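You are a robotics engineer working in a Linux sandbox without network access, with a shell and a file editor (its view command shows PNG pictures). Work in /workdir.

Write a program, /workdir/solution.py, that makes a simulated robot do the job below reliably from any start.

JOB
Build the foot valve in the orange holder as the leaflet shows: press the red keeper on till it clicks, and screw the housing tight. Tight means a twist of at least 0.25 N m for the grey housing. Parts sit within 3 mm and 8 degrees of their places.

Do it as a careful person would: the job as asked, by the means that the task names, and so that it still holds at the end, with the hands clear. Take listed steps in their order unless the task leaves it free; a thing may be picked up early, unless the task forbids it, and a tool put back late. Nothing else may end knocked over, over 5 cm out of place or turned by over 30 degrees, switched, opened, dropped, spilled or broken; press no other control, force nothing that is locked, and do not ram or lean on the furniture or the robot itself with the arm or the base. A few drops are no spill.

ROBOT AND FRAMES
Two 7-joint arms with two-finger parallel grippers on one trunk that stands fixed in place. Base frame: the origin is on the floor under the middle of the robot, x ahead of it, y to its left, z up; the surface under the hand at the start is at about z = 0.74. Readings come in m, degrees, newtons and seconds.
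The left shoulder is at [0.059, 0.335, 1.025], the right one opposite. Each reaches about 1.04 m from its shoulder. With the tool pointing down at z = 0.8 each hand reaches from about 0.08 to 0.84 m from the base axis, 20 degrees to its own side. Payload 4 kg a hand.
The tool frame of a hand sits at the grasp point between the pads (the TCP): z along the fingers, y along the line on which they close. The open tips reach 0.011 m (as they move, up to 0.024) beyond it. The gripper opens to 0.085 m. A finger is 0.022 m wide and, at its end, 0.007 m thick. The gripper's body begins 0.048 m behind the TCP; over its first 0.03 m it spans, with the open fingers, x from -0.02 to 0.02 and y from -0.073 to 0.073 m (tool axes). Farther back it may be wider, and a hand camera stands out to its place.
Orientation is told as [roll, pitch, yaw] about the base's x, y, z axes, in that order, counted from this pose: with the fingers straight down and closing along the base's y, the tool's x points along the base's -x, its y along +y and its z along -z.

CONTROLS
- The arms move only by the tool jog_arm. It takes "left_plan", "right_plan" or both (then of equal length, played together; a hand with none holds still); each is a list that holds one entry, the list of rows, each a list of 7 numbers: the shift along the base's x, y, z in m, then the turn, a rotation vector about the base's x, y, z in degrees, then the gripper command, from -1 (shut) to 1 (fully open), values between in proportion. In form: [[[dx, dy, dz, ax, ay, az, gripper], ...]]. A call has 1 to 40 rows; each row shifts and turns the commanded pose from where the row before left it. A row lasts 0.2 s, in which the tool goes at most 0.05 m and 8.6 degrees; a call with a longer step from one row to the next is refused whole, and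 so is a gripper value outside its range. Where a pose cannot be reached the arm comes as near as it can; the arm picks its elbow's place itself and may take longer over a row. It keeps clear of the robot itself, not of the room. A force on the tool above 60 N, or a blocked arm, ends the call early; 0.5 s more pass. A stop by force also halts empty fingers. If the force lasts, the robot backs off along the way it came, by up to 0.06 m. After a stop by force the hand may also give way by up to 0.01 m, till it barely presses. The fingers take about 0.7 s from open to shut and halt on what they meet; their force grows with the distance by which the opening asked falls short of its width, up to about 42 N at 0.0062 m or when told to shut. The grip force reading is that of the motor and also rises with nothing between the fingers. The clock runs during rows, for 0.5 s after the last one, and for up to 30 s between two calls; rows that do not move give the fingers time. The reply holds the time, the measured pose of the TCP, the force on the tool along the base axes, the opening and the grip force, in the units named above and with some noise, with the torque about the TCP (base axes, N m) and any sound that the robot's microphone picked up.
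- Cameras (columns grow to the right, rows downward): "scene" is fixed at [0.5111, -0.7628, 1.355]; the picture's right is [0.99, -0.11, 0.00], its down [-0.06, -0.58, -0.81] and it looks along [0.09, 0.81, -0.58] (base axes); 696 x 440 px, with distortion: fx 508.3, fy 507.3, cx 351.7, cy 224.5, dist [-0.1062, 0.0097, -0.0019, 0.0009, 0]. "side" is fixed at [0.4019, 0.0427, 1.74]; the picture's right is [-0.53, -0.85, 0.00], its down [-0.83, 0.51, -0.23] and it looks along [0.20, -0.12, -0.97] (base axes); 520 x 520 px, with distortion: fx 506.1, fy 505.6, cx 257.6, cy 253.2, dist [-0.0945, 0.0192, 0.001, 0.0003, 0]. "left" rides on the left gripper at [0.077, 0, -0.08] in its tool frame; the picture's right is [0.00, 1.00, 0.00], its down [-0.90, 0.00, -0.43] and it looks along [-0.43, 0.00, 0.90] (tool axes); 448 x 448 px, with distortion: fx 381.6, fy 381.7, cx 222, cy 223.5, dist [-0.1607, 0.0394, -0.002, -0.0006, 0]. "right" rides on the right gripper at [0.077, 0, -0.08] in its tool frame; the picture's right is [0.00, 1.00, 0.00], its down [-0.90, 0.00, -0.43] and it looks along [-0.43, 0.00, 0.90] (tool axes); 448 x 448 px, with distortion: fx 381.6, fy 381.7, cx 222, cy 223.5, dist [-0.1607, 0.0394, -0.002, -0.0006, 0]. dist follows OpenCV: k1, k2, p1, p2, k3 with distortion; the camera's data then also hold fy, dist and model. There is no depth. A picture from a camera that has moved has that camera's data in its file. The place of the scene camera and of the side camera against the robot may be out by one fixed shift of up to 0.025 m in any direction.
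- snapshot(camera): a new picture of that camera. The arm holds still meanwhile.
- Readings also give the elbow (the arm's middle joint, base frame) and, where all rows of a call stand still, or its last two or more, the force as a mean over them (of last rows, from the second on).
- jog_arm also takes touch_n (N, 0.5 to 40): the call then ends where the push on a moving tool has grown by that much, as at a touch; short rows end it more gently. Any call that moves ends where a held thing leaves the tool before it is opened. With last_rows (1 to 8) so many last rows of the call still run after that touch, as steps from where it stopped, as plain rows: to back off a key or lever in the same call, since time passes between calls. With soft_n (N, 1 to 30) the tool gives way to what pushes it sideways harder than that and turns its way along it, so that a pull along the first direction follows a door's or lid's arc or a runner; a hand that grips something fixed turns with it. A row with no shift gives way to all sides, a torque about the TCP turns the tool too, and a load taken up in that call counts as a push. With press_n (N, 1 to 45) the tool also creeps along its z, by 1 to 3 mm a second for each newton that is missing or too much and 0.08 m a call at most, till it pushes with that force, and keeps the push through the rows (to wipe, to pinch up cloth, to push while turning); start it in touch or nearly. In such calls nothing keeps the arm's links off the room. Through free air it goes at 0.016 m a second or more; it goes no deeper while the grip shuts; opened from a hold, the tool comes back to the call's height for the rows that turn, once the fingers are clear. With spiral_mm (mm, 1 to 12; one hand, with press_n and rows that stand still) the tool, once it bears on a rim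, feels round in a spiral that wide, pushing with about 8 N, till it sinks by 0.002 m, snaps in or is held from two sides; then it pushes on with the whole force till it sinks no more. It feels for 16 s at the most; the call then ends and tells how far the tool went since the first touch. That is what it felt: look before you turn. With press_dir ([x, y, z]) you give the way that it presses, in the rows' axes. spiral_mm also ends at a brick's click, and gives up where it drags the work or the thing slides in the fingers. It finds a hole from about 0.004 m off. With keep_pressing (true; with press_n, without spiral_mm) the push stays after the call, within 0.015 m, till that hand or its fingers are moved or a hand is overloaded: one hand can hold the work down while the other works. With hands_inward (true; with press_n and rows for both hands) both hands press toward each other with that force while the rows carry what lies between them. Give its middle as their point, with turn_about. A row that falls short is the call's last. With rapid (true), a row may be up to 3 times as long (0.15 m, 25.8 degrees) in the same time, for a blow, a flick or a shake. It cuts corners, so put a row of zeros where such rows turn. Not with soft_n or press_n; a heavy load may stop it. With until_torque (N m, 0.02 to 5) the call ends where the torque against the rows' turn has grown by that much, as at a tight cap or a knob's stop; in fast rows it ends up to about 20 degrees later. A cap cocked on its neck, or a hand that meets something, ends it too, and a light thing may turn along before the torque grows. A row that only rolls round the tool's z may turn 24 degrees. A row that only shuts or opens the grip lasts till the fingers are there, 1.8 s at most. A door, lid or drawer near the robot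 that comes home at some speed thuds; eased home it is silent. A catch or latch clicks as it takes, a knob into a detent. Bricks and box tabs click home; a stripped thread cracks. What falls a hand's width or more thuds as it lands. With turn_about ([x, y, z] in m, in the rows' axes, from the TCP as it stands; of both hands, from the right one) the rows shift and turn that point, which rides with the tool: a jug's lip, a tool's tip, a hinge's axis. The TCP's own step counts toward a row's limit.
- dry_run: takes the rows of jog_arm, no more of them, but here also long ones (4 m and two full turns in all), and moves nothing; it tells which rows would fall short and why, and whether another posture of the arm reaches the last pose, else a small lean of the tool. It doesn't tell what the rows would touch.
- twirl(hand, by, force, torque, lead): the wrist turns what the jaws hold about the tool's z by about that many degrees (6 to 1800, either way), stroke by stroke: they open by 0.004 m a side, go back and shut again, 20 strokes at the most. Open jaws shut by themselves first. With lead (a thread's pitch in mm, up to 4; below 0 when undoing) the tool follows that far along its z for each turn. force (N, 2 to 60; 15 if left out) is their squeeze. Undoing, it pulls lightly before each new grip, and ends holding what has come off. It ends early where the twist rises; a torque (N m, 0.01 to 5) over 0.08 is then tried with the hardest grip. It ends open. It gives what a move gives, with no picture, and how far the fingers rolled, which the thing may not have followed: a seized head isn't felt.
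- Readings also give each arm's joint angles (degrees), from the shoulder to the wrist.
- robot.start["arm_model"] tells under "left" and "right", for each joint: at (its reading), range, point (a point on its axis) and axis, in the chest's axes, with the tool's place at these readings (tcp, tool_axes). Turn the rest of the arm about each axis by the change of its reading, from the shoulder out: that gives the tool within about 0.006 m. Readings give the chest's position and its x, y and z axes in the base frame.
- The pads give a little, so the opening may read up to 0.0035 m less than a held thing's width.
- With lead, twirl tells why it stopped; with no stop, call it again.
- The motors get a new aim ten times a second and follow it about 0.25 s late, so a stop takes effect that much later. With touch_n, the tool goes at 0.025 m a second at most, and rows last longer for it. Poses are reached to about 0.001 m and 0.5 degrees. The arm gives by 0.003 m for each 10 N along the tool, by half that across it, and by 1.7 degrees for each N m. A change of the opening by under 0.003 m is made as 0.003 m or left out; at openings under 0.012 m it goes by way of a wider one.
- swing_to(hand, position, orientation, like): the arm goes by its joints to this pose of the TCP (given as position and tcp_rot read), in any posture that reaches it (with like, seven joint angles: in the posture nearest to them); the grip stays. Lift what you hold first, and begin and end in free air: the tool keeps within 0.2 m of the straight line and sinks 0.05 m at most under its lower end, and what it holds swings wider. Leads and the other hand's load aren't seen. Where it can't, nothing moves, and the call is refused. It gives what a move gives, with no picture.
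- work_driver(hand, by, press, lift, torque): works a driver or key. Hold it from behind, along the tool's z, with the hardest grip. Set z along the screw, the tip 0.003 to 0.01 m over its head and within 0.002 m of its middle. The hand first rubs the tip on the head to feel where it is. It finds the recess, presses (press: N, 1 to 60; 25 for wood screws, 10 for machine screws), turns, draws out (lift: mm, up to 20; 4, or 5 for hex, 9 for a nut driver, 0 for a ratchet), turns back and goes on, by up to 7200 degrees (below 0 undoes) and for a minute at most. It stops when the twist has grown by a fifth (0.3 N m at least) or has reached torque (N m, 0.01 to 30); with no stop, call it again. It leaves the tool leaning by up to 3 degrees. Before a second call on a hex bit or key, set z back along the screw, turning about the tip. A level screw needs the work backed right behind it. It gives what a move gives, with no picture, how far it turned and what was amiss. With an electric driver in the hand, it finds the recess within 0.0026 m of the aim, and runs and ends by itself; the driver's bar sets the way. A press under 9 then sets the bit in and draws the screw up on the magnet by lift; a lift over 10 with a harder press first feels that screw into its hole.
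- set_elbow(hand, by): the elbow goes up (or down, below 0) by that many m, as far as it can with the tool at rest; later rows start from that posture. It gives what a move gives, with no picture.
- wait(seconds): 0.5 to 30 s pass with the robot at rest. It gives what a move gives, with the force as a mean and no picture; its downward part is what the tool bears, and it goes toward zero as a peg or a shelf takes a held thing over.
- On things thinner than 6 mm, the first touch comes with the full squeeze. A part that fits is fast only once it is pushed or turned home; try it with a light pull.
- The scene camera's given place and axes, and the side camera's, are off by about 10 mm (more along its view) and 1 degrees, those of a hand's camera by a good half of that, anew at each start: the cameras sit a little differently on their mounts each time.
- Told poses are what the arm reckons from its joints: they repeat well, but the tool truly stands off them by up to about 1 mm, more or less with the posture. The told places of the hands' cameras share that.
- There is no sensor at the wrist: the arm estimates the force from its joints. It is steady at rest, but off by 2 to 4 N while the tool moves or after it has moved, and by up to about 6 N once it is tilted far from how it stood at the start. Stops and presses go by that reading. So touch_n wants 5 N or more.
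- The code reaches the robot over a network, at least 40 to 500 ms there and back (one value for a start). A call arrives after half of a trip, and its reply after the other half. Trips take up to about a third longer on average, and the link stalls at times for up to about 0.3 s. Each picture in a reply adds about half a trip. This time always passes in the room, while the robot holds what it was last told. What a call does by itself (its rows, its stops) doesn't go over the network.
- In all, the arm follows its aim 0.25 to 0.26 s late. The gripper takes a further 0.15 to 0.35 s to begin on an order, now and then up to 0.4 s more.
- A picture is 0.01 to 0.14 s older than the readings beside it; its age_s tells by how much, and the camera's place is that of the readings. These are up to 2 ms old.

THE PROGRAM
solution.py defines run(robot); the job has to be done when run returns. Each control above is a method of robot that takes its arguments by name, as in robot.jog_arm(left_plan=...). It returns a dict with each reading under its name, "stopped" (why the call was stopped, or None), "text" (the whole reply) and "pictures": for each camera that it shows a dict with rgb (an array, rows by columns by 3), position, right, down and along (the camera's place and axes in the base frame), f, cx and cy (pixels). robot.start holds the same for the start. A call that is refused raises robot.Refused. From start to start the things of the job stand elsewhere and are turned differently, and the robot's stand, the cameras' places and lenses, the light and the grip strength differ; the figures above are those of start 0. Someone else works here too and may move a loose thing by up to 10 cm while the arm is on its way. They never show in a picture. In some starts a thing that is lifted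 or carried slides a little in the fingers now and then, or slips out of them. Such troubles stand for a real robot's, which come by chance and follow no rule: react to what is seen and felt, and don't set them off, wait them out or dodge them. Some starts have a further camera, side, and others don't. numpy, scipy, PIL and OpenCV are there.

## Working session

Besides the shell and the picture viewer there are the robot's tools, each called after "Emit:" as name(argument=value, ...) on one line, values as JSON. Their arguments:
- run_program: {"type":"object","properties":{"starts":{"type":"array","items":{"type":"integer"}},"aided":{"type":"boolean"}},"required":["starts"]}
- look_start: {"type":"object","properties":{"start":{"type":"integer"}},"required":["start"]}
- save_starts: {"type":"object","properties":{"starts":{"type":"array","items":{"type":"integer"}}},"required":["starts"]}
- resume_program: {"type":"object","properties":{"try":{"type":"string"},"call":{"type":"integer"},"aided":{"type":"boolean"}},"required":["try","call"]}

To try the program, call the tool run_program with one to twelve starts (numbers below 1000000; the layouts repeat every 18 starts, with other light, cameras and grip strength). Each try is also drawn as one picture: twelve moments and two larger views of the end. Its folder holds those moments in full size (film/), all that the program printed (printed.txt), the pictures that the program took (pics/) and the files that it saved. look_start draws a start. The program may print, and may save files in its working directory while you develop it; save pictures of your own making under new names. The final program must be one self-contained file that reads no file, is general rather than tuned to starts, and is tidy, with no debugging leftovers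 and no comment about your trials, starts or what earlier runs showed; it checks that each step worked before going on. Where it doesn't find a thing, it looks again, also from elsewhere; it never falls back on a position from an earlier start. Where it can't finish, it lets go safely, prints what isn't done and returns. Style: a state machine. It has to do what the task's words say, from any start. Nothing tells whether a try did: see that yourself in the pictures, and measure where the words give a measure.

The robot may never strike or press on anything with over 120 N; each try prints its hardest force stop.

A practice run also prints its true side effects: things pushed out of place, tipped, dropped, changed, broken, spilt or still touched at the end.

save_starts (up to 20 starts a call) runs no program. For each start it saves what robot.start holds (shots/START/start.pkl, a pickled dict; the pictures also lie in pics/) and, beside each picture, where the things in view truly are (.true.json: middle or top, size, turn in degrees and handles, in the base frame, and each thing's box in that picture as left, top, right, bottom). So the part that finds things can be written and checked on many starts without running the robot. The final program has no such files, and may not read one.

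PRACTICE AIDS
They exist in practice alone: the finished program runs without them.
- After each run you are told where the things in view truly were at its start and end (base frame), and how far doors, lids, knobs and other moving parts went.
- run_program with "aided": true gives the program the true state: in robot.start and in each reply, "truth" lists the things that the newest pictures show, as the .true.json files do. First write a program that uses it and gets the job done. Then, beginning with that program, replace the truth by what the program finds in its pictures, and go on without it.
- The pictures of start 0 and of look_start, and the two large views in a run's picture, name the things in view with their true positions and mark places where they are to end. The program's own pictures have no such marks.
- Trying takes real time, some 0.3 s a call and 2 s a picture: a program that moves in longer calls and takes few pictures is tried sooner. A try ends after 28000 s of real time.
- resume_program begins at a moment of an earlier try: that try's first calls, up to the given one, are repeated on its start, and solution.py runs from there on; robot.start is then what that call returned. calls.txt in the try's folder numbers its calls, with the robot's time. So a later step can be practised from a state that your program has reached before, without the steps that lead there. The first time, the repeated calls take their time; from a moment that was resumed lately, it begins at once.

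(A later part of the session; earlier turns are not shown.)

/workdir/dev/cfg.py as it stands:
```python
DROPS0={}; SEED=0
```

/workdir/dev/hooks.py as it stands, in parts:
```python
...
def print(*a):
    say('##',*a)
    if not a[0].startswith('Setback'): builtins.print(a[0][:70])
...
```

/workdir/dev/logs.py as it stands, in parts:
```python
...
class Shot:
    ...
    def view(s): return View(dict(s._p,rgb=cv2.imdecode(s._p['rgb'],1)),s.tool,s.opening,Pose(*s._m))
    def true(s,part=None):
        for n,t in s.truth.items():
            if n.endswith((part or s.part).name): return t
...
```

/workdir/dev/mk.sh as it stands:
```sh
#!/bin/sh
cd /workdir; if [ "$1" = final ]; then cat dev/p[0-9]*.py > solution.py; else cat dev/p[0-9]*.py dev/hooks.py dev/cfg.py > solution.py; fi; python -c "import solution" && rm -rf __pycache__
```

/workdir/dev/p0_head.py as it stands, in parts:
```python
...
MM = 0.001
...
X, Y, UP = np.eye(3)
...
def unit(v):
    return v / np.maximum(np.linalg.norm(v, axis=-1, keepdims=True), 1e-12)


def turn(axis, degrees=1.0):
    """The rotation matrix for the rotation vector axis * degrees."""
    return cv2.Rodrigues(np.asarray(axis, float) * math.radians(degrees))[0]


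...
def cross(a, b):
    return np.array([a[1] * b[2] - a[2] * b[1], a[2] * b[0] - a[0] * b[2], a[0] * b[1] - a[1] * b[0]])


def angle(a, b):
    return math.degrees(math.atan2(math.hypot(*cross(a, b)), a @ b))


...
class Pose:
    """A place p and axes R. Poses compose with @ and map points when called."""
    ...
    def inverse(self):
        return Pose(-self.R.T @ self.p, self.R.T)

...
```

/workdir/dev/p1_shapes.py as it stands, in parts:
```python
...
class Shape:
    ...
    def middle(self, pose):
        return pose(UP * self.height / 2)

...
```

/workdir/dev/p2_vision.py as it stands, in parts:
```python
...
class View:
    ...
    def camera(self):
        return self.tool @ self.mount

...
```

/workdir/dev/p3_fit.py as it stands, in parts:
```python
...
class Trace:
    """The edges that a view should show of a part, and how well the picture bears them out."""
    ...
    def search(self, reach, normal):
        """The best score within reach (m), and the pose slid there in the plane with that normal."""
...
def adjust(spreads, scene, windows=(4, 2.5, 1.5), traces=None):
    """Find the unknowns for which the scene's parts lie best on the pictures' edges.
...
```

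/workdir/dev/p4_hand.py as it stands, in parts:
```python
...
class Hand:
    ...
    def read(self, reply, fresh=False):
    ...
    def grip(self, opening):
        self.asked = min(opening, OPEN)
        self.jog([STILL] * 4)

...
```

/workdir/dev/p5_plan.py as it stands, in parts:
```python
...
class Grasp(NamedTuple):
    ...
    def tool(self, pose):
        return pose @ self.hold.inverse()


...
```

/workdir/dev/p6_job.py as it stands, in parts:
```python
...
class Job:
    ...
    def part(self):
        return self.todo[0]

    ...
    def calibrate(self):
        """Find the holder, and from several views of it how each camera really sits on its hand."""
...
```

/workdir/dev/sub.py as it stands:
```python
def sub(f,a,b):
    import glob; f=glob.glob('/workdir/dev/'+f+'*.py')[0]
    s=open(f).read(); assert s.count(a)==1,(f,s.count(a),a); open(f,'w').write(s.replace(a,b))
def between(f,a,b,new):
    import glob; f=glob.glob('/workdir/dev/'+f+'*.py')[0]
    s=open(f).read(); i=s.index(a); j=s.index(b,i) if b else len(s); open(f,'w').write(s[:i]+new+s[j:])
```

```bash
cd /workdir && cat > /tmp/new.py <<'E'
def in_hand(part, hold, grip, view, felt=False):
    def score(pose):
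        return Trace(view, part, view.tool @ pose).search(0.7 * MM, view.camera.axis)[0]
    if part.keyed:
        hold = max((hold @ Pose(np.zeros(3), turn(UP, yaw)) for yaw in range(-30, 30, 5)), key=score)
    pivot = Pose(hold(UP * grip.height * MM))
    down = unit(view.tool.R[2] * [-1, 0, -1])
    level, aslant = cross(Y, down), cross(Y, unit(pivot.p - view.mount.p))

    def moved(x, way):
        return pivot.moved((x[0] * way + x[1] * Y) * MM, x[2:]) @ pivot.inverse() @ hold

    def fitted(start, way):
        spreads = [1.5, 0.4, 0.5, 4 if start.any() else 1.5, 2]
        pose = moved(start + adjust(spreads, lambda x: [(view, part, view.tool @ moved(start + x, way), ())]), way)
        return Trace(view, part, view.tool @ pose).score(), pose

    way = level if felt else down
    starts = [np.array([slide, 0, 0, swing, 0]) for slide, swing
              in itertools.product((0, -2, 2, -4, 4, 6, 9), (0, -10, 10, -20, 20))]
    start = max(starts, key=lambda x: score(moved(x, way)) - 0.01 * np.abs(x).sum() - 0.05 * x.any())
    a = fitted(starts[0], level if felt else aslant)
    if start.any():
        b = fitted(start, way if start[0] or felt else aslant)
        t=s.true(); f=lambda h:'(%.1f/%s %s)'%(angle((view.tool@h).axis,UP),t['tilt'],np.round((part.shape.middle(view.tool@h)-t['centre'])*1e3,1))
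        print('   >',run,s.k,part.name,start[[0,3]],'gain %.2f'%(b[0]-a[0]),'%.2f'%a[0],f(a[1]),f(b[1]))
        if b[0]>a[0]+0.1: return b
    return a
E
python dev/reghand.py '026*,028*,029*,030*' /tmp/new.py > /tmp/after.txt; grep "   >" /tmp/after.txt; tail -8 /tmp/after.txt
```

```text
   > 026_start1 70 housing [4 0] gain 0.52 0.34 (90.0/92 [ 0.4 -0.9  1.8]) (91.1/92 [ 0.3 -0.7 -0.7])
   > 026_start4 35 strainer [2 0] gain 0.08 1.41 (84.5/84 [1.  0.6 0.1]) (83.6/84 [ 0.3 -0.2 -2.7])
   > 026_start4 40 strainer [2 0] gain 0.23 1.23 (83.4/84 [-0.3  1.5 -0.4]) (85.6/84 [-0.9  1.1 -0.5])
   > 026_start4 82 keeper [ 0 10] gain 0.11 1.35 (0.2/0 [ 0.9  0.2 -0. ]) (6.7/0 [0.8 0.1 0.1])
   > 028_start0 28 strainer [2 0] gain 0.37 1.34 (80.4/84 [-0.9  0.5 -0.1]) (82.9/84 [-0.7 -0.1 -1.5])
   > 028_start0 29 strainer [9 0] gain 0.45 0.73 (3.4/2 [-1.2 -1.2  7.1]) (0.3/2 [-1.  -0.3 -1. ])
   > 028_start0 48 disc [-4  0] gain 0.93 0.44 (0.4/2 [ 0.2 -0.5 -3. ]) (1.1/2 [ 0.2 -0.5  0.9])
   > 028_start0 82 housing [2 0] gain 0.19 0.99 (90.6/90 [-1.  -0.8 -0.5]) (90.5/90 [-1.7 -0.6 -2.2])
   > 028_start6 21 strainer [6 0] gain 0.45 1.05 (1.2/0 [0.2 0.7 3.9]) (0.4/0 [-0.6  0.6 -0.5])
   > 028_start6 42 flange [-2  0] gain -0.02 1.78 (0.4/0 [ 0.5 -0.1  0.9]) (0.4/0 [1.1 0.5 3. ])
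   > 029_start10 108 spring [ 2 10] gain -0.05 0.85 (90.3/90 [1.7 0.9 0.3]) (98.1/90 [1.4 0.4 0.4])
   > 029_start10 109 spring [9 0] gain 0.43 0.50 (7.1/8 [ 0.9  0.  -1.5]) (8.7/8 [ 0.8  0.1 -8.9])
   > 029_start10 117 keeper [ 0 10] gain 0.12 1.19 (0.3/0 [ 0.3  1.  -0.5]) (7.9/0 [ 0.3  1.1 -0.5])
   > 029_start11 85 keeper [2 0] gain 0.05 1.45 (89.6/90 [-0.   0.7 -0.1]) (89.9/90 [-0.   0.3 -1. ])
   > 029_start12 98 o-ring [2 0] gain 0.04 1.20 (1.1/0 [1.5 1.2 1.5]) (0.1/0 [1.  0.5 0.5])
   > 029_start12 145 o-ring [-4  0] gain 0.87 0.08 (25.9/28 [ 2.7 -1.1 -1.2]) (27.7/28 [ 2.6 -0.2  3.6])
   > 029_start12 154 o-ring [  4 -10] gain 0.27 0.35 (11.9/17 [-0.1  2.1 -0.7]) (7.1/17 [-0.5  2.2 -4.8])
   > 029_start7 43 strainer [4 0] gain 0.43 0.66 (1.0/1 [ 0.4 -0.4  5.5]) (0.2/1 [ 0.6 -0.6  1.1])
   > 029_start7 47 strainer [2 0] gain 0.05 1.46 (0.8/0 [-0.1  0.2  0.5]) (0.6/0 [-0.4  0.3 -0. ])
   > 029_start7 81 strainer [2 0] gain 0.01 1.56 (0.2/0 [-1.1  0.8 -0.8]) (0.1/0 [-1.3  0.8 -1.2])
   > 029_start7 117 flange [2 0] gain 0.02 1.86 (1.3/1 [ 0.6 -0.5  1.1]) (0.3/1 [-0.3  0.1 -0.7])
   > 029_start7 136 spring [ 0 10] gain 0.36 0.91 (0.4/180 [-0.2  0.4  0.7]) (14.0/180 [-0.4 -0.5  1.8])
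   > 029_start9 21 strainer [2 0] gain 0.04 1.55 (0.1/0 [-0.4  0.  -0.5]) (0.4/0 [-0.7 -0.1 -1.1])
   > 029_start9 22 strainer [2 0] gain 0.01 1.60 (0.2/0 [ 0.2 -0.9 -0.8]) (0.2/0 [ 0.2 -0.9 -0.9])
   > 029_start9 30 strainer [-2  0] gain -0.12 1.67 (24.2/23 [-0.2  0.4  0.1]) (24.6/23 [0.5 0.1 1.1])
   > 030_start201 57 keeper [ 0 10] gain 0.14 0.91 (0.3/0 [ 0.9  0.5 -0.1]) (7.5/0 [ 0.9  0.5 -0. ])
   > 030_start202 82 housing [4 0] gain 0.45 0.73 (0.7/1 [-0.4 -0.7  4. ]) (1.2/1 [-0.4 -0.3  0.7])
   > 030_start205 70 housing [2 0] gain 0.00 1.02 (90.3/90 [ 0.8 -0.1  0.2]) (90.3/90 [0.7 0.1 0.1])
   > 030_start206 57 keeper [2 0] gain 0.00 1.11 (0.5/0 [-0.1  0.3 -0.4]) (4.0/0 [ 0.   0.2 -0.7])
   > 030_start207 22 strainer [2 0] gain 0.02 1.53 (0.4/0 [0.5 1.6 0.2]) (0.5/0 [0.4 1.6 0.1])
   > 030_start207 65 keeper [ 0 10] gain 0.15 0.87 (0.2/0 [ 0.  -0.3 -0.1]) (8.2/0 [ 0.1 -0.3 -0.1])
   > 030_start207 79 housing [2 0] gain 0.08 0.82 (89.9/90 [ 0.2 -0.9  0.3]) (90.5/90 [-0.1 -0.8 -0.3])
strainer 78 rms tilt,xy,z [1.56 1.03 0.61]
seat 50 rms tilt,xy,z [0.36 0.82 0.38]
disc 56 rms tilt,xy,z [2.14 1.34 0.53]
flange 39 rms tilt,xy,z [0.68 0.91 0.56]
spring 42 rms tilt,xy,z [2.4  1.1  1.52]
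keeper 45 rms tilt,xy,z [2.91 0.92 0.61]
o-ring 40 rms tilt,xy,z [ 2.91  1.27 14.63]
housing 71 rms tilt,xy,z [0.48 1.07 0.65]
```

```bash
cd /workdir && cat > /tmp/e.py <<'E'
exec(open('dev/sub.py').read())
between('p3',"    pivot = Pose(hold(UP * grip.height * MM))","def calibrate(",'''    def score(pose):
        return Trace(view, part, view.tool @ pose).search(0.7 * MM, view.camera.axis)[0]

    if part.keyed:
        hold = max((hold @ Pose(np.zeros(3), turn(UP, yaw)) for yaw in range(-30, 30, 5)), key=score)
    pivot = Pose(hold(UP * grip.height * MM))
    down = unit(view.tool.R[2] * [-1, 0, -1])

    def moved(x, way):
        return pivot.moved((x[0] * way + x[1] * Y) * MM, x[2:]) @ pivot.inverse() @ hold

    def fitted(start, way):
        spreads = [1.5, 0.4, 0.5, 4 if start.any() else 1.5, 2]
        change = adjust(spreads, lambda x: [(view, part, view.tool @ moved(start + x, way), ())])
        pose = moved(start + change, way)
        return Trace(view, part, view.tool @ pose).score(), pose

    still = fitted(np.zeros(5), cross(Y, down if felt else unit(pivot.p - view.mount.p)))
    way = cross(Y, down) if felt else down
    starts = [np.array([slide, 0, 0, swing, 0]) for slide, swing
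              in itertools.product((0, -2, 2, -4, 4, 6, 9), (0, -10, 10, -20, 20))]
    start = max(starts, key=lambda x: score(moved(x, way)) - 0.01 * abs(x[0]) - 0.035 * abs(x[3]))
    shifted = fitted(start, way) if start.any() else still
    return shifted if shifted[0] > still[0] + 0.1 else still


''')
E
python /tmp/e.py; python dev/reghand.py '026*,028*,029*,030*' | grep -v "disc/" | cut -c1-120
```

```text
026_start0 62 spring/PICK w 12 0.69 tilt err 0.0 (was 0.1) [-2.24  0.29 -0.48] 
026_start4 41 strainer/SET_DOWN w 51 1.42 tilt err -4.7 (was -4.7) [-1.09  0.84  1.86] 
028_start0 61 spring/PICK w 12 0.63 tilt err 0.1 (was 0.0) [-1.39 -0.6   0.13] 
028_start0 62 spring/INSERT w 12 0.70 tilt err 0.2 (was 0.1) [-1.9  -0.26  0.02] 
029_start10 110 spring/INSERT w 12 0.75 tilt err -5.7 (was -5.8) [1.23 0.63 2.08] F
029_start10 135 o-ring/PICK w 49.6 0.15 tilt err 11.9 (was 11.9) [-0.4   1.65 87.32] 
029_start12 145 o-ring/PICK w 6.6 0.95 tilt err -0.3 (was -2.1) [ 2.58 -0.24  3.63] 
029_start12 146 o-ring/SET_DOWN w 6.6 1.13 tilt err -1.2 (was -2.3) [ 0.24 -3.02  2.29] 
029_start12 150 o-ring/PICK w 49.6 0.05 tilt err 1.7 (was 1.8) [-0.64 -0.83 29.41] 
029_start12 154 o-ring/PICK w 49.6 0.35 tilt err -5.1 (was -4.5) [-0.08  2.1  -0.66] 
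029_start12 155 o-ring/INSERT w 49.6 0.63 tilt err -3.1 (was -0.1) [-1.56  1.82 -4.49] 
029_start9 33 strainer/INSERT w 40.6 1.66 tilt err -3.6 (was -3.8) [-0.86 -0.06  0.14] F
029_start9 34 strainer/INSERT w 40.6 1.71 tilt err -3.6 (was -3.7) [-1.21 -0.98  0.03] F
029_start9 35 strainer/INSERT w 40.6 1.67 tilt err -4.9 (was -4.7) [-1.66 -0.68  0.31] F
029_start9 36 strainer/INSERT w 40.6 1.68 tilt err -4.8 (was -4.9) [-1.73 -0.14 -0.14] F
029_start9 37 strainer/INSERT w 40.6 1.60 tilt err -4.3 (was -5.9) [-2.15 -1.26 -0.05] F
029_start9 38 strainer/INSERT w 40.6 1.61 tilt err -6.5 (was -6.8) [-2.24 -1.66 -0.39] F
029_start9 39 strainer/SET_DOWN w 40.6 1.58 tilt err -0.3 (was -0.2) [-2.27 -0.97 -0.97] 
030_start202 81 housing/PICK w 52.2 0.59 tilt err 0.4 (was -0.0) [1.4  3.03 1.08] 
030_start206 59 keeper/INSERT w 17.8 0.97 tilt err -3.8 (was -3.8) [-1.09  0.32 -0.14] F
030_start206 60 keeper/INSERT w 17.8 0.97 tilt err -3.8 (was -3.7) [-1.03  0.26 -0.7 ] F
030_start206 61 keeper/INSERT w 17.8 1.07 tilt err -2.8 (was -2.8) [-1.57  0.45 -0.68] F
030_start206 74 housing/PICK w 52.2 0.64 tilt err 0.2 (was -0.1) [-3.35  1.29  1.14] 
030_start207 66 keeper/INSERT w 17.8 1.16 tilt err -7.6 (was -7.8) [-1.3   0.69 -1.12] F
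030_start208 54 seat/INSERT w 6 0.29 tilt err -0.3 (was -0.9) [-0.36 -0.02  1.17] 
030_start208 90 keeper/INSERT w 17.8 1.19 tilt err 0.2 (was 0.2) [-2.42 -0.08 -2.44] 
strainer 78 rms tilt,xy,z [1.51 1.07 0.62]
seat 50 rms tilt,xy,z [0.36 0.82 0.38]
disc 56 rms tilt,xy,z [2.14 1.34 0.53]
flange 39 rms tilt,xy,z [0.68 0.91 0.56]
spring 42 rms tilt,xy,z [1.04 1.1  1.49]
keeper 45 rms tilt,xy,z [1.55 0.92 0.61]
o-ring 40 rms tilt,xy,z [ 2.26  1.23 14.61]
housing 71 rms tilt,xy,z [0.48 1.07 0.65]
```

```bash
cd /workdir && dev/mk.sh && sed -n '/^seat\/LOCATE/,/^disc\/LOCATE/p' runs/030_start208/trace.txt | cut -c1-190; sed -n '/^strainer\/LOCATE/,/^seat\/LOCATE/p' runs/030_start202/trace.txt | cut -c1-190 | head -12
```

```text
seat/LOCATE call 95 t 170 cpu 93
    find #26 seat ('1.28', [592.0, 159.0, 764.0], 0) err [-0.8  0.1 -0.2] tilt 0/0
seat/PICK call 101 t 175 cpu 94
    plan left w 6  open 24 [180.   0.   0.] phi 0
    sink False went 28.3 of 28.4 side [-0.   0.5]  F [ 1.4 -0.9  0. ]
    closed 5.9 force 26.4 calls 1
    in-hand #28 0.86 [-0. -0. -0.] [ 0. -0. -0.] err [-0.4  0.3  0.3] tilt 0/0
seat/INSERT call 111 t 194 cpu 96
    stop: stopped in row 10 (left hand): the held thing left the tool; the commanded pose is now the measured one @ [588.4  51.9 879.3]
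## Setback with the seat: it slipped from the fingers
seat/LOSE call 113 t 199 cpu 96
seat/RECOVER call 115 t 202 cpu 96
seat/LOCATE call 115 t 202 cpu 96
    find #30 seat None true [348.  65. 751.] 112
    find #32 seat None true [348.  65. 751.] 112
## Setback with the seat: it is not where it seemed to be
seat/RECOVER call 127 t 219 cpu 100
seat/LOCATE call 127 t 219 cpu 100
seat/SURVEY call 127 t 219 cpu 100
seat/TAKE_STOCK call 153 t 262 cpu 100
    find #40 keeper ('1.54', [706.0, -202.0, 764.0], 0) 
    find #40 flange ('1.54', [750.0, -101.0, 764.0], 0) 
    find #40 housing ('1.23', [539.0, -112.0, 766.0], 90) 
    find #40 seat ('0.96', [348.0, 65.0, 751.0], 111) 
    find #40 disc ('1.43', [715.0, 126.0, 761.0], 0) 
    find #40 o-ring ('1.28', [703.0, 200.0, 761.0], 0) 
    find #40 spring ('1.09', [751.0, -1.0, 747.0], 0) 
seat/LOCATE call 153 t 262 cpu 111
    find #42 seat ('1.18', [347.0, 64.0, 751.0], 111) err [-0.5 -1.1  0.1] tilt 111/112
seat/PICK call 159 t 280 cpu 116
    plan left w 6  open 24 [75.9 26.   0. ] phi 85
    sink False went 42.4 of 41.9 side [-0.1 -0.4]  F [ 1.8 -0.6  0. ]
    closed 5.6 force 27.1 calls 1
    in-hand #44 0.80 [-0.2  0.1 -0.2] [ 0.  -0.1  0.3] err [-0.2  0.2 -0.3] tilt 111/111
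seat/INSERT call 171 t 318 cpu 119
    stop: stopped in row 7 (left hand): the held thing left the tool; the commanded pose is now the measured one @ [456.5  75.4 824.6]
## Setback with the seat: it slipped from the fingers
seat/LOSE call 173 t 321 cpu 119
seat/RECOVER call 175 t 325 cpu 119
seat/LOCATE call 177 t 328 cpu 119
    find #46 seat ('1.11', [450.0, 138.0, 749.0], 108) err [-0.3  2.3 -1.8] tilt 108/112
    find #48 seat ('0.85', [448.0, 137.0, 751.0], 111) err [-2.   1.2  0.1] tilt 111/112
seat/PICK call 189 t 340 cpu 129
    plan left w 6  open 24 [179.  26.   0.] phi 85
    sink True went 26.9 of 41.9 side [0.3 0.6]  F [0.6 1.  0.8]
## Setback with the seat: the fingers met something on the way to it
seat/RECOVER call 195 t 366 cpu 132
seat/LOCATE call 197 t 370 cpu 132
    find #51 seat ('1.28', [450.0, 133.0, 752.0], 114) err [-0.4 -0.1  0.6] tilt 114/112
seat/PICK call 203 t 375 cpu 142
    plan left w 6  open 24 [  6.  -44.4   0. ] phi 70
    sink False went 43.8 of 43.9 side [0.7 0.3]  F [2.7 0.1 0.7]
    closed 5.9 force 26.7 calls 1
    in-hand #53 1.16 [-0.1 -0.1 -0.1] [-0.  -1.4  0.4] err [0.1 0.4 0.1] tilt 113/112
seat/INSERT call 213 t 412 cpu 146
    in-hand #54 0.29 [-0.4 -0.  -0.3] [-0.  -0.6  0.3] err [-0.4 -0.   1.2] tilt 1/1
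seat/SET_DOWN call 217 t 420 cpu 146
    in-hand #55 0.99 [-0.3  0.  -0.3] [-0.  -0.1  0. ] err [ 0.4  0.8 -0.1] tilt 44/42
    sink False went 6.2 of 10.0 side [1.  0.1] bottom 1.3 F [ 1.9 -1.   7.3]
seat/LOCATE call 225 t 436 cpu 146
    find #57 seat ('1.43', [556.0, 181.0, 764.0], 0) err [-0.1  1.  -0.1] tilt 0/0
    find #59 seat ('1.41', [556.0, 181.0, 764.0], 0) err [ 0.   1.  -0.1] tilt 0/0
seat/PICK call 237 t 453 cpu 156
    plan left w 6  open 24 [60.  0.  0.] phi 0
    sink False went 27.9 of 28.4 side [0.1 0.2]  F [-0.9  0.6  0.6]
    closed 5.9 force 26.1 calls 1
    in-hand #61 1.24 [0.2 0.  0.2] [ 0.  -0.2  0.1] err [0.6 0.6 0.2] tilt 0/0
seat/INSERT call 247 t 475 cpu 158
    in-hand #62 1.39 [-0.  0. -0.] [0.1 0.  0.1] err [ 0.7  1.5 -0.6] tilt 0/0
    refine #62 strainer 1.64 moved [ 0.  -0.1 -0. ] at [ 0.6  0.6 -0. ] tilt 0.0 err [ 0.6  1.2 -0.3] tilt 0/0
    sink False went 9.4 of 9.0 side [ 0.  -0.2] bottom 53.5 F [ 1.8  0.2 -0.7]
    sink False went 2.3 of 5.0 side [ 0.3 -0.3] bottom 51.6 F [-0.1  1.   4.1]
seat/INSPECT call 256 t 493 cpu 158
    refine #64 seat 1.42 moved [ 0.4 -0.7 -1.6] at [ 1.1  0.1 52.4] tilt 0.3 err [-0.   0.7  0.3] tilt 0/0
seat/NEXT_PART call 262 t 498 cpu 159
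disc/LOCATE call 262 t 498 cpu 159
strainer/LOCATE call 62 t 117 cpu 85
    find #19 strainer ('1.79', [732.0, -26.0, 769.0], 0) err [-0.3  0.1 -0.2] tilt 0/0
strainer/PICK call 68 t 125 cpu 89
    plan right w 40.6  open 59 [200.8 -10.   -0. ] phi 10
## Setback with the strainer: it is not where it was
strainer/RECOVER call 72 t 139 cpu 90
strainer/LOCATE call 72 t 139 cpu 90
    find #22 strainer ('1.87', [772.0, 19.0, 769.0], 0) err [-0.3  0.3 -0.2] tilt 0/0
    find #24 strainer ('1.81', [772.0, 20.0, 769.0], 0) err [-0.3  0.5 -0.2] tilt 0/0
strainer/PICK call 84 t 172 cpu 124
    plan left w 40.6  open 59 [163.4 -15.   -0. ] phi 15
    sink False went 16.4 of 16.3 side [ 1.2 -0.8]  F [-0.5  0.1 -1.4]
```

Emit:
run_program(starts=[209,210,211,212,213,214,215,216,217,218,221,222], aided=true)

```text
start 209: the program ran to its end; ended at 1010 s after 471 calls; force stops 0; side effects: none; picture: runs/031_start209/film.png
truly, at the start (base frame, m): blue strainer middle [0.635, 0.331, 0.769], turned -128.0 degrees; stemmed seat middle [0.621, -0.327, 0.764], turned 116.0 degrees; rubber disc middle [0.539, 0.236, 0.761], turned -58.0 degrees; brass flange middle [0.561, -0.115, 0.764], turned -77.0 degrees; steel spring middle [0.605, 0.215, 0.747], turned 19.0 degrees; black o-ring middle [0.499, 0.299, 0.761], turned -58.0 degrees; red keeper middle [0.587, -0.222, 0.764], turned -77.0 degrees; grey housing middle [0.43, -0.134, 0.766], turned 79.0 degrees; long bobbin strip middle [0.574, -0.169, 0.751], turned -77.0 degrees; short bobbin strip middle [0.519, 0.268, 0.751], turned -58.0 degrees; foot valve leaflet middle [0.843, -0.029, 0.873], turned -89.0 degrees
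truly, at the end (base frame, m): blue strainer middle [0.568, 0.05, 0.779], turned -153.0 degrees; stemmed seat middle [0.568, 0.05, 0.826], turned 132.0 degrees; rubber disc middle [0.568, 0.05, 0.816], turned -59.0 degrees; brass flange middle [0.568, 0.05, 0.824], turned -79.0 degrees; steel spring middle [0.568, 0.05, 0.836], turned 18.0 degrees; black o-ring middle [0.568, 0.049, 0.798], turned -62.0 degrees; red keeper middle [0.568, 0.05, 0.85], turned -79.0 degrees; grey housing middle [0.568, 0.05, 0.842], turned -85.0 degrees; short bobbin strip middle [0.519, 0.268, 0.751], turned -58.0 degrees
The foot valve is built: the keeper has clicked and the housing is tig

start 210: the program ran to its end; ended at 681 s after 359 calls; force stops 0; side effects: none; picture: runs/031_start210/film.png
truly, at the start (base frame, m): blue strainer middle [0.432, 0.057, 0.769], turned 11.0 degrees; stemmed seat middle [0.526, 0.181, 0.764], turned -21.0 degrees; rubber disc middle [0.654, 0.226, 0.761], turned -97.0 degrees; brass flange middle [0.645, -0.128, 0.764], turned -103.0 degrees; steel spring middle [0.709, -0.048, 0.747], turned 111.0 degrees; black o-ring middle [0.663, 0.3, 0.761], turned -97.0 degrees; red keeper middle [0.622, -0.235, 0.764], turned -103.0 degrees; grey housing middle [0.697, -0.35, 0.766], turned 177.0 degrees; long bobbin strip middle [0.633, -0.181, 0.751], turned -103.0 degrees; short bobbin strip middle [0.658, 0.263, 0.751], turned -97.0 degrees
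truly, at the end (base frame, m): blue strainer middle [0.568, 0.05, 0.779], turned 30.0 degrees; stemmed seat middle [0.569, 0.05, 0.826], turned -24.0 degrees; rubber disc middle [0.568, 0.05, 0.816], turned -98.0 degrees; brass flange middle [0.568, 0.05, 0.824], turned -104.0 degrees; steel spring middle [0.568, 0.051, 0.836], turned 108.0 degrees; black o-ring middle [0.569, 0.05, 0.798], turned -96.0 degrees; red keeper middle [0.569, 0.05, 0.85], turned -103.0 degrees; grey housing middle [0.568, 0.05, 0.842], turned -79.0 degrees; short bobbin strip middle [0.658, 0.263, 0.751], turned -97.0 degrees
The foot valve is built: the keeper has clicked and the housing is tig

start 211: the program ran to its end; ended at 809 s after 371 calls; force stops 0; side effects: none; picture: runs/031_start211/film.png
truly, at the start (base frame, m): blue strainer middle [0.39, -0.032, 0.769], turned 90.0 degrees; stemmed seat middle [0.62, -0.02, 0.764], turned 158.0 degrees; rubber disc middle [0.586, 0.128, 0.761], turned -79.0 degrees; brass flange middle [0.598, -0.16, 0.764], turned -71.0 degrees; steel spring middle [0.57, -0.357, 0.747], turned 163.0 degrees; black o-ring middle [0.571, 0.202, 0.761], turned -79.0 degrees; red keeper middle [0.634, -0.264, 0.764], turned -71.0 degrees; grey housing middle [0.444, -0.154, 0.766], turned 78.0 degrees; long bobbin strip middle [0.616, -0.212, 0.751], turned -71.0 degrees; short bobbin strip middle [0.579, 0.165, 0.751], turned -79.0 degrees
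truly, at the end (base frame, m): blue strainer middle [0.518, 0.0, 0.779], turned 90.0 degrees; stemmed seat middle [0.518, -0.001, 0.826], turned 155.0 degrees; rubber disc middle [0.519, 0.0, 0.816], turned -79.0 degrees; brass flange middle [0.518, 0.0, 0.824], turned -71.0 degrees; steel spring middle [0.519, 0.0, 0.836], turned 162.0 degrees; black o-ring middle [0.518, -0.001, 0.798], turned -77.0 degrees; red keeper middle [0.518, -0.001, 0.85], turned -72.0 degrees; grey housing middle [0.518, 0.0, 0.842], turned 168.0 degrees
The foot valve is built: the keeper has clicked and the housing is tig

start 212: the program ran to its end; ended at 765 s after 448 calls; force stops 0; side effects: none; picture: runs/031_start212/film.png
truly, at the start (base frame, m): blue strainer middle [0.513, 0.297, 0.769], turned -125.0 degrees; stemmed seat middle [0.75, 0.109, 0.764], turned 78.0 degrees; rubber disc middle [0.712, 0.228, 0.761], turned -93.0 degrees; brass flange middle [0.615, 0.014, 0.764], turned -120.0 degrees; steel spring middle [0.758, 0.054, 0.747], turned -96.0 degrees; black o-ring middle [0.716, 0.303, 0.761], turned -93.0 degrees; red keeper middle [0.559, -0.081, 0.764], turned -120.0 degrees; grey housing middle [0.751, -0.041, 0.766], turned -117.0 degrees; short bobbin strip middle [0.714, 0.266, 0.751], turned -93.0 degrees
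truly, at the end (base frame, m): blue strainer middle [0.618, 0.15, 0.779], turned -152.0 degrees; stemmed seat middle [0.617, 0.15, 0.826], turned 88.0 degrees; rubber disc middle [0.617, 0.15, 0.816], turned -101.0 degrees; brass flange middle [0.617, 0.15, 0.824], turned -131.0 degrees; steel spring middle [0.616, 0.15, 0.836], turned -89.0 degrees; black o-ring middle [0.618, 0.15, 0.798], turned -91.0 degrees; red keeper middle [0.617, 0.15, 0.85], turned -121.0 degrees; grey housing middle [0.618, 0.15, 0.842], turned 142.0 degrees
The foot valve is built: the keeper has clicked and the housing is tig

start 213: the program ran to its end; ended at 702 s after 376 calls; force stops 0; side effects: none; picture: runs/031_start213/film.png
truly, at the start (base frame, m): blue strainer middle [0.502, 0.276, 0.769], turned -74.0 degrees; stemmed seat middle [0.53, -0.021, 0.764], turned 165.0 degrees; rubber disc middle [0.712, 0.159, 0.761], turned -66.0 degrees; brass flange middle [0.608, -0.009, 0.764], turned -92.0 degrees; steel spring middle [0.643, -0.26, 0.747], turned -31.0 degrees; black o-ring middle [0.682, 0.227, 0.761], turned -66.0 degrees; red keeper middle [0.604, -0.119, 0.764], turned -92.0 degrees; grey housing middle [0.75, -0.181, 0.766], turned 124.0 degrees; long bobbin strip middle [0.606, -0.064, 0.751], turned -92.0 degrees; short bobbin strip middle [0.697, 0.193, 0.751], turned -66.0 degrees
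truly, at the end (base frame, m): blue strainer middle [0.618, 0.1, 0.779], turned -89.0 degrees; stemmed seat middle [0.618, 0.1, 0.826], turned 173.0 degrees; rubber disc middle [0.618, 0.1, 0.816], turned -64.0 degrees; brass flange middle [0.618, 0.1, 0.824], turned -89.0 degrees; steel spring middle [0.618, 0.101, 0.836], turned -21.0 degrees; black o-ring middle [0.618, 0.099, 0.798], turned -69.0 degrees; red keeper middle [0.618, 0.1, 0.85], turned -84.0 degrees; grey housing middle [0.618, 0.1, 0.842], turned -68.0 degrees
The foot valve is built: the keeper has clicked and the housing is tig

start 214: the program ran to its end; ended at 957 s after 451 calls; force stops 0; side effects: none; picture: runs/031_start214/film.png
truly, at the start (base frame, m): blue strainer middle [0.484, 0.056, 0.769], turned 69.0 degrees; stemmed seat middle [0.398, -0.154, 0.764], turned -42.0 degrees; rubber disc middle [0.615, 0.187, 0.761], turned -86.0 degrees; brass flange middle [0.668, -0.105, 0.764], turned -90.0 degrees; steel spring middle [0.73, -0.174, 0.747], turned 52.0 degrees; black o-ring middle [0.61, 0.261, 0.761], turned -86.0 degrees; red keeper middle [0.669, -0.215, 0.764], turned -90.0 degrees; grey housing middle [0.49, -0.055, 0.766], turned 77.0 degrees; short bobbin strip middle [0.613, 0.224, 0.751], turned -86.0 degrees; long bobbin strip middle [0.668, -0.16, 0.751], turned -90.0 degrees
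truly, at the end (base frame, m): blue strainer middle [0.618, 0.0, 0.779], turned 88.0 degrees; stemmed seat middle [0.618, 0.0, 0.826], turned -42.0 degrees; rubber disc middle [0.617, 0.0, 0.816], turned -85.0 degrees; brass flange middle [0.617, 0.0, 0.824], turned -91.0 degrees; steel spring middle [0.617, -0.001, 0.836], turned 53.0 degrees; black o-ring middle [0.618, 0.001, 0.798], turned -92.0 degrees; red keeper middle [0.618, 0.0, 0.85], turned -91.0 degrees; grey housing middle [0.618, 0.0, 0.842], turned -70.0 degrees; short bobbin strip middle [0.613, 0.224, 0.751], turned -86.0 degrees
The foot valve is built: the keeper has clicked and the housing is tig

start 215: the program ran to its end; ended at 692 s after 370 calls; force stops 0; side effects: none; picture: runs/031_start215/film.png
truly, at the start (base frame, m): blue strainer middle [0.459, 0.117, 0.769], turned -23.0 degrees; stemmed seat middle [0.725, 0.0, 0.764], turned 36.0 degrees; rubber disc middle [0.61, 0.228, 0.761], turned -98.0 degrees; brass flange middle [0.65, -0.037, 0.764], turned -95.0 degrees; steel spring middle [0.741, 0.084, 0.747], turned 83.0 degrees; black o-ring middle [0.621, 0.303, 0.761], turned -98.0 degrees; red keeper middle [0.641, -0.147, 0.764], turned -95.0 degrees; grey housing middle [0.468, -0.04, 0.766], turned 29.0 degrees; long bobbin strip middle [0.645, -0.092, 0.751], turned -95.0 degrees; short bobbin strip middle [0.616, 0.265, 0.751], turned -98.0 degrees
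truly, at the end (base frame, m): blue strainer middle [0.618, 0.1, 0.779], turned -29.0 degrees; stemmed seat middle [0.618, 0.101, 0.826], turned 34.0 degrees; rubber disc middle [0.618, 0.101, 0.816], turned -100.0 degrees; brass flange middle [0.619, 0.101, 0.824], turned -97.0 degrees; steel spring middle [0.618, 0.101, 0.836], turned 86.0 degrees; black o-ring middle [0.618, 0.1, 0.798], turned -95.0 degrees; red keeper middle [0.618, 0.101, 0.85], turned -80.0 degrees; grey housing middle [0.618, 0.1, 0.842], turned 141.0 degrees; short bobbin strip middle [0.616, 0.265, 0.751], turned -98.0 degrees
The foot valve is built: the keeper has clicked and the housing is tig

start 216: the program ran to its end; ended at 851 s after 373 calls; force stops 0; side effects: none; picture: runs/031_start216/film.png
truly, at the start (base frame, m): blue strainer middle [0.503, -0.02, 0.769], turned 80.0 degrees; stemmed seat middle [0.798, -0.114, 0.764], turned 73.0 degrees; rubber disc middle [0.592, 0.197, 0.761], turned -88.0 degrees; brass flange middle [0.718, 0.003, 0.764], turned -89.0 degrees; steel spring middle [0.613, -0.216, 0.747], turned -152.0 degrees; black o-ring middle [0.59, 0.271, 0.761], turned -88.0 degrees; red keeper middle [0.719, -0.107, 0.764], turned -89.0 degrees; grey housing middle [0.758, -0.338, 0.766], turned 47.0 degrees; short bobbin strip middle [0.591, 0.234, 0.751], turned -88.0 degrees
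truly, at the end (base frame, m): blue strainer middle [0.618, 0.05, 0.779], turned 88.0 degrees; stemmed seat middle [0.618, 0.05, 0.826], turned 68.0 degrees; rubber disc middle [0.619, 0.05, 0.816], turned -94.0 degrees; brass flange middle [0.619, 0.05, 0.824], turned -94.0 degrees; steel spring middle [0.617, 0.051, 0.836], turned -156.0 degrees; black o-ring middle [0.618, 0.05, 0.798], turned -94.0 degrees; red keeper middle [0.618, 0.05, 0.85], turned -94.0 degrees; grey housing middle [0.618, 0.05, 0.842], turned 168.0 degrees; short bobbin strip middle [0.591, 0.234, 0.751], turned -88.0 degrees
The foot valve is built: the keeper has clicked and the housing is tig

start 217: the program ran to its end; ended at 687 s after 385 calls; force stops 0; side effects: none; picture: runs/031_start217/film.png
truly, at the start (base frame, m): blue strainer middle [0.39, -0.079, 0.769], turned 180.0 degrees; stemmed seat middle [0.686, -0.154, 0.764], turned -43.0 degrees; rubber disc middle [0.549, 0.13, 0.761], turned -76.0 degrees; brass flange middle [0.608, -0.124, 0.764], turned -106.0 degrees; steel spring middle [0.457, -0.271, 0.747], turned 78.0 degrees; black o-ring middle [0.532, 0.203, 0.761], turned -76.0 degrees; red keeper middle [0.578, -0.23, 0.764], turned -106.0 degrees; grey housing middle [0.41, -0.375, 0.766], turned -41.0 degrees; short bobbin strip middle [0.541, 0.166, 0.751], turned -76.0 degrees; long bobbin strip middle [0.593, -0.177, 0.751], turned -106.0 degrees; foot valve leaflet middle [0.83, -0.041, 0.873], turned -92.0 degrees
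truly, at the end (base frame, m): blue strainer middle [0.518, -0.05, 0.779], turned 151.0 degrees; stemmed seat middle [0.518, -0.05, 0.826], turned -45.0 degrees; rubber disc middle [0.517, -0.049, 0.816], turned -73.0 degrees; brass flange middle [0.518, -0.049, 0.824], turned -106.0 degrees; steel spring middle [0.518, -0.05, 0.836], turned 76.0 degrees; black o-ring middle [0.518, -0.05, 0.798], turned -75.0 degrees; red keeper middle [0.518, -0.049, 0.85], turned -115.0 degrees; grey housing middle [0.518, -0.05, 0.842], turned 80.0 degrees; short bobbin strip middle [0.541, 0.166, 0.751], turned -76.0 degrees
The foot valve is built: the keeper has clicked and the housing is tig

start 218: the program ran to its end; ended at 1015 s after 465 calls; force stops 0; side effects: none; picture: runs/031_start218/film.png
truly, at the start (base frame, m): blue strainer middle [0.667, 0.15, 0.769], turned 146.0 degrees; stemmed seat middle [0.346, -0.003, 0.764], turned -121.0 degrees; rubber disc middle [0.493, 0.186, 0.761], turned -108.0 degrees; brass flange middle [0.635, -0.049, 0.764], turned -64.0 degrees; steel spring middle [0.545, -0.06, 0.747], turned -175.0 degrees; black o-ring middle [0.517, 0.258, 0.761], turned -108.0 degrees; red keeper middle [0.683, -0.148, 0.764], turned -64.0 degrees; grey housing middle [0.492, -0.211, 0.766], turned 118.0 degrees; short bobbin strip middle [0.505, 0.222, 0.751], turned -108.0 degrees; long bobbin strip middle [0.659, -0.099, 0.751], turned -64.0 degrees; foot valve leaflet middle [0.871, 0.011, 0.873], turned -100.0 degrees
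truly, at the end (base frame, m): blue strainer middle [0.518, 0.051, 0.779], turned 151.0 degrees; stemmed seat middle [0.519, 0.05, 0.826], turned -119.0 degrees; rubber disc middle [0.519, 0.05, 0.816], turned -108.0 degrees; brass flange middle [0.518, 0.05, 0.824], turned -61.0 degrees; steel spring middle [0.519, 0.049, 0.836], turned -175.0 degrees; black o-ring middle [0.518, 0.051, 0.798], turned -109.0 degrees; red keeper middle [0.519, 0.05, 0.85], turned 120.0 degrees; grey housing middle [0.518, 0.051, 0.842], turned -68.0 degrees; short bobbin strip middle [0.505, 0.222, 0.751], turned -108.0 degrees
The foot valve is built: the keeper has clicked and the housing is tig

start 221: the program ran to its end; ended at 812 s after 363 calls; force stops 0; side effects: none; picture: runs/031_start221/film.png
truly, at the start (base frame, m): blue strainer middle [0.684, 0.029, 0.769], turned 108.0 degrees; stemmed seat middle [0.57, -0.15, 0.764], turned -118.0 degrees; rubber disc middle [0.633, 0.168, 0.761], turned -126.0 degrees; brass flange middle [0.646, -0.055, 0.764], turned -71.0 degrees; steel spring middle [0.697, -0.125, 0.755], turned 106.0 degrees; black o-ring middle [0.678, 0.228, 0.761], turned -126.0 degrees; red keeper middle [0.682, -0.159, 0.764], turned -71.0 degrees; grey housing middle [0.43, -0.033, 0.766], turned -151.0 degrees; short bobbin strip middle [0.656, 0.198, 0.751], turned -126.0 degrees; long bobbin strip middle [0.664, -0.107, 0.751], turned -71.0 degrees
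truly, at the end (base frame, m): blue strainer middle [0.568, 0.05, 0.779], turned 90.0 degrees; stemmed seat middle [0.568, 0.05, 0.826], turned -120.0 degrees; rubber disc middle [0.567, 0.05, 0.816], turned -125.0 degrees; brass flange middle [0.568, 0.05, 0.824], turned -73.0 degrees; steel spring middle [0.567, 0.05, 0.836], turned 103.0 degrees; black o-ring middle [0.567, 0.05, 0.798], turned -122.0 degrees; red keeper middle [0.568, 0.05, 0.85], turned -70.0 degrees; grey housing middle [0.568, 0.05, 0.842], turned 52.0 degrees
The foot valve is built: the keeper has clicked and the housing is tig

start 222: the program ran to its end; ended at 837 s after 388 calls; force stops 0; side effects: none; picture: runs/031_start222/film.png
truly, at the start (base frame, m): blue strainer middle [0.58, -0.014, 0.769], turned 107.0 degrees; stemmed seat middle [0.683, -0.259, 0.764], turned 1.0 degrees; rubber disc middle [0.721, 0.243, 0.761], turned -103.0 degrees; brass flange middle [0.708, -0.059, 0.764], turned -103.0 degrees; steel spring middle [0.837, 0.119, 0.747], turned 81.0 degrees; black o-ring middle [0.738, 0.316, 0.761], turned -103.0 degrees; red keeper middle [0.684, -0.166, 0.764], turned -103.0 degrees; grey housing middle [0.849, -0.009, 0.766], turned -89.0 degrees; long bobbin strip middle [0.696, -0.112, 0.751], turned -103.0 degrees; short bobbin strip middle [0.73, 0.279, 0.751], turned -103.0 degrees
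truly, at the end (base frame, m): blue strainer middle [0.668, 0.05, 0.779], turned 89.0 degrees; stemmed seat middle [0.668, 0.05, 0.826], turned 30.0 degrees; rubber disc middle [0.668, 0.049, 0.816], turned -14.0 degrees; brass flange middle [0.668, 0.05, 0.824], turned -74.0 degrees; steel spring middle [0.669, 0.049, 0.836], turned 79.0 degrees; black o-ring middle [0.669, 0.05, 0.798], turned -106.0 degrees; red keeper middle [0.668, 0.05, 0.85], turned -13.0 degrees; grey housing middle [0.668, 0.05, 0.842], turned 109.0 degrees
The foot valve is built: the keeper has clicked and the housing is tig
```

```bash
cd /workdir; python dev/sum.py '031*'; cp solution.py dev/solution_dev_031.py
```

```text
031_start209 t 1001 | seat: L P (r6 0/0 φ0) <is not where was> L none P (r6 0/0 φ0) I v | o-ri: L SV TS L P (l49.6 0/0 φ0) I v | hous: L [e0 t90/90] P (r52.2 35/0 φ55) I SD L P (l38 0/0 φ0) I <slipped from fingers> L [e1 t93/90] [e1 t90/90] P (l52.2 35/0 φ55) I SD L P (l38 0/0 φ0) I SC v
031_start210 t 675 | hous: L [e1 t90/90] P (r52.2 25/-15 φ65) I SD L P (r38 0/0 φ0) I SC v
031_start211 t 802 | hous: L [e0 t90/90] P (r52.2 25/0 φ65) I SD L P (r38 0/0 φ0) I SC v
031_start212 t 758 | disc: L P (l32 0/0 φ0) I I I I I I I I I SD L P (l32 0/0 φ0) I v | hous: L [e1 t90/90] P (r52.2 35/0 φ55) I SD L P (l38 0/0 φ0) I SC v
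031_start213 t 695 | hous: L [e1 t90/90] P (r52.2 35/0 φ55) I SD L P (l38 0/0 φ0) I SC v
031_start214 t 948 | spri: L SV TS <is not found> L SV TS L P (r12 0/0 φ0) <is not where was> L P (r12 -10/0 φ10) I v | hous: L none [e1 t90/90] [e0 t90/90] P (r52.2 35/0 φ55) I SD L P (l38 0/0 φ0) I SC v
031_start215 t 685 | hous: L [e0 t90/90] P (r52.2 35/0 φ55) I SD L P (l38 0/0 φ0) I SC v
031_start216 t 842 | disc: L P (l32 0/0 φ0) I I v | hous: L [e1 t90/90] P (r52.2 25/30 φ65) I SD L P (l38 0/0 φ0) I SC v
031_start217 t 680 | seat: L P (r6 0/0 φ0) I <slipped from fingers> L P (r6 0/0 φ0) I v | hous: L [e0 t90/90] P (r52.2 35/0 φ55) I SD L P (l38 0/0 φ0) I SC v
031_start218 t 1006 | stra: SV CAL TS L P (l40.6 0/0 φ0) <is not where was> L P (l40.6 -5/0 φ5) I v | keep: L P (r17.8 0/0 φ0) I <slipped from fingers> L [e1 t180/180] [e0 t180/180] P (r17.8 -45/0 φ135) <fingers met something on way to it> L [e0 t180/180] P (r17.8 -45/0 φ135) <fingers met something on way to it> L [e0 t180/180] P (l17.8 -45/0 φ135) I SD L [e1 t90/90] P (l17.8 -10/0 φ80) I v C | hous: L [e1 t90/90] P (r52.2 35/0 φ55) I SD L P (l38 0/0 φ0) I SC v
031_start221 t 804 | hous: L [e2 t90/90] P (l52.2 35/0 φ55) I SD L P (r38 0/0 φ0) I SC v
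031_start222 t 829 | hous: L [e0 t90/90] P (r52.2 30/-30 φ60) I SD L P (l38 0/0 φ0) I SC v
```

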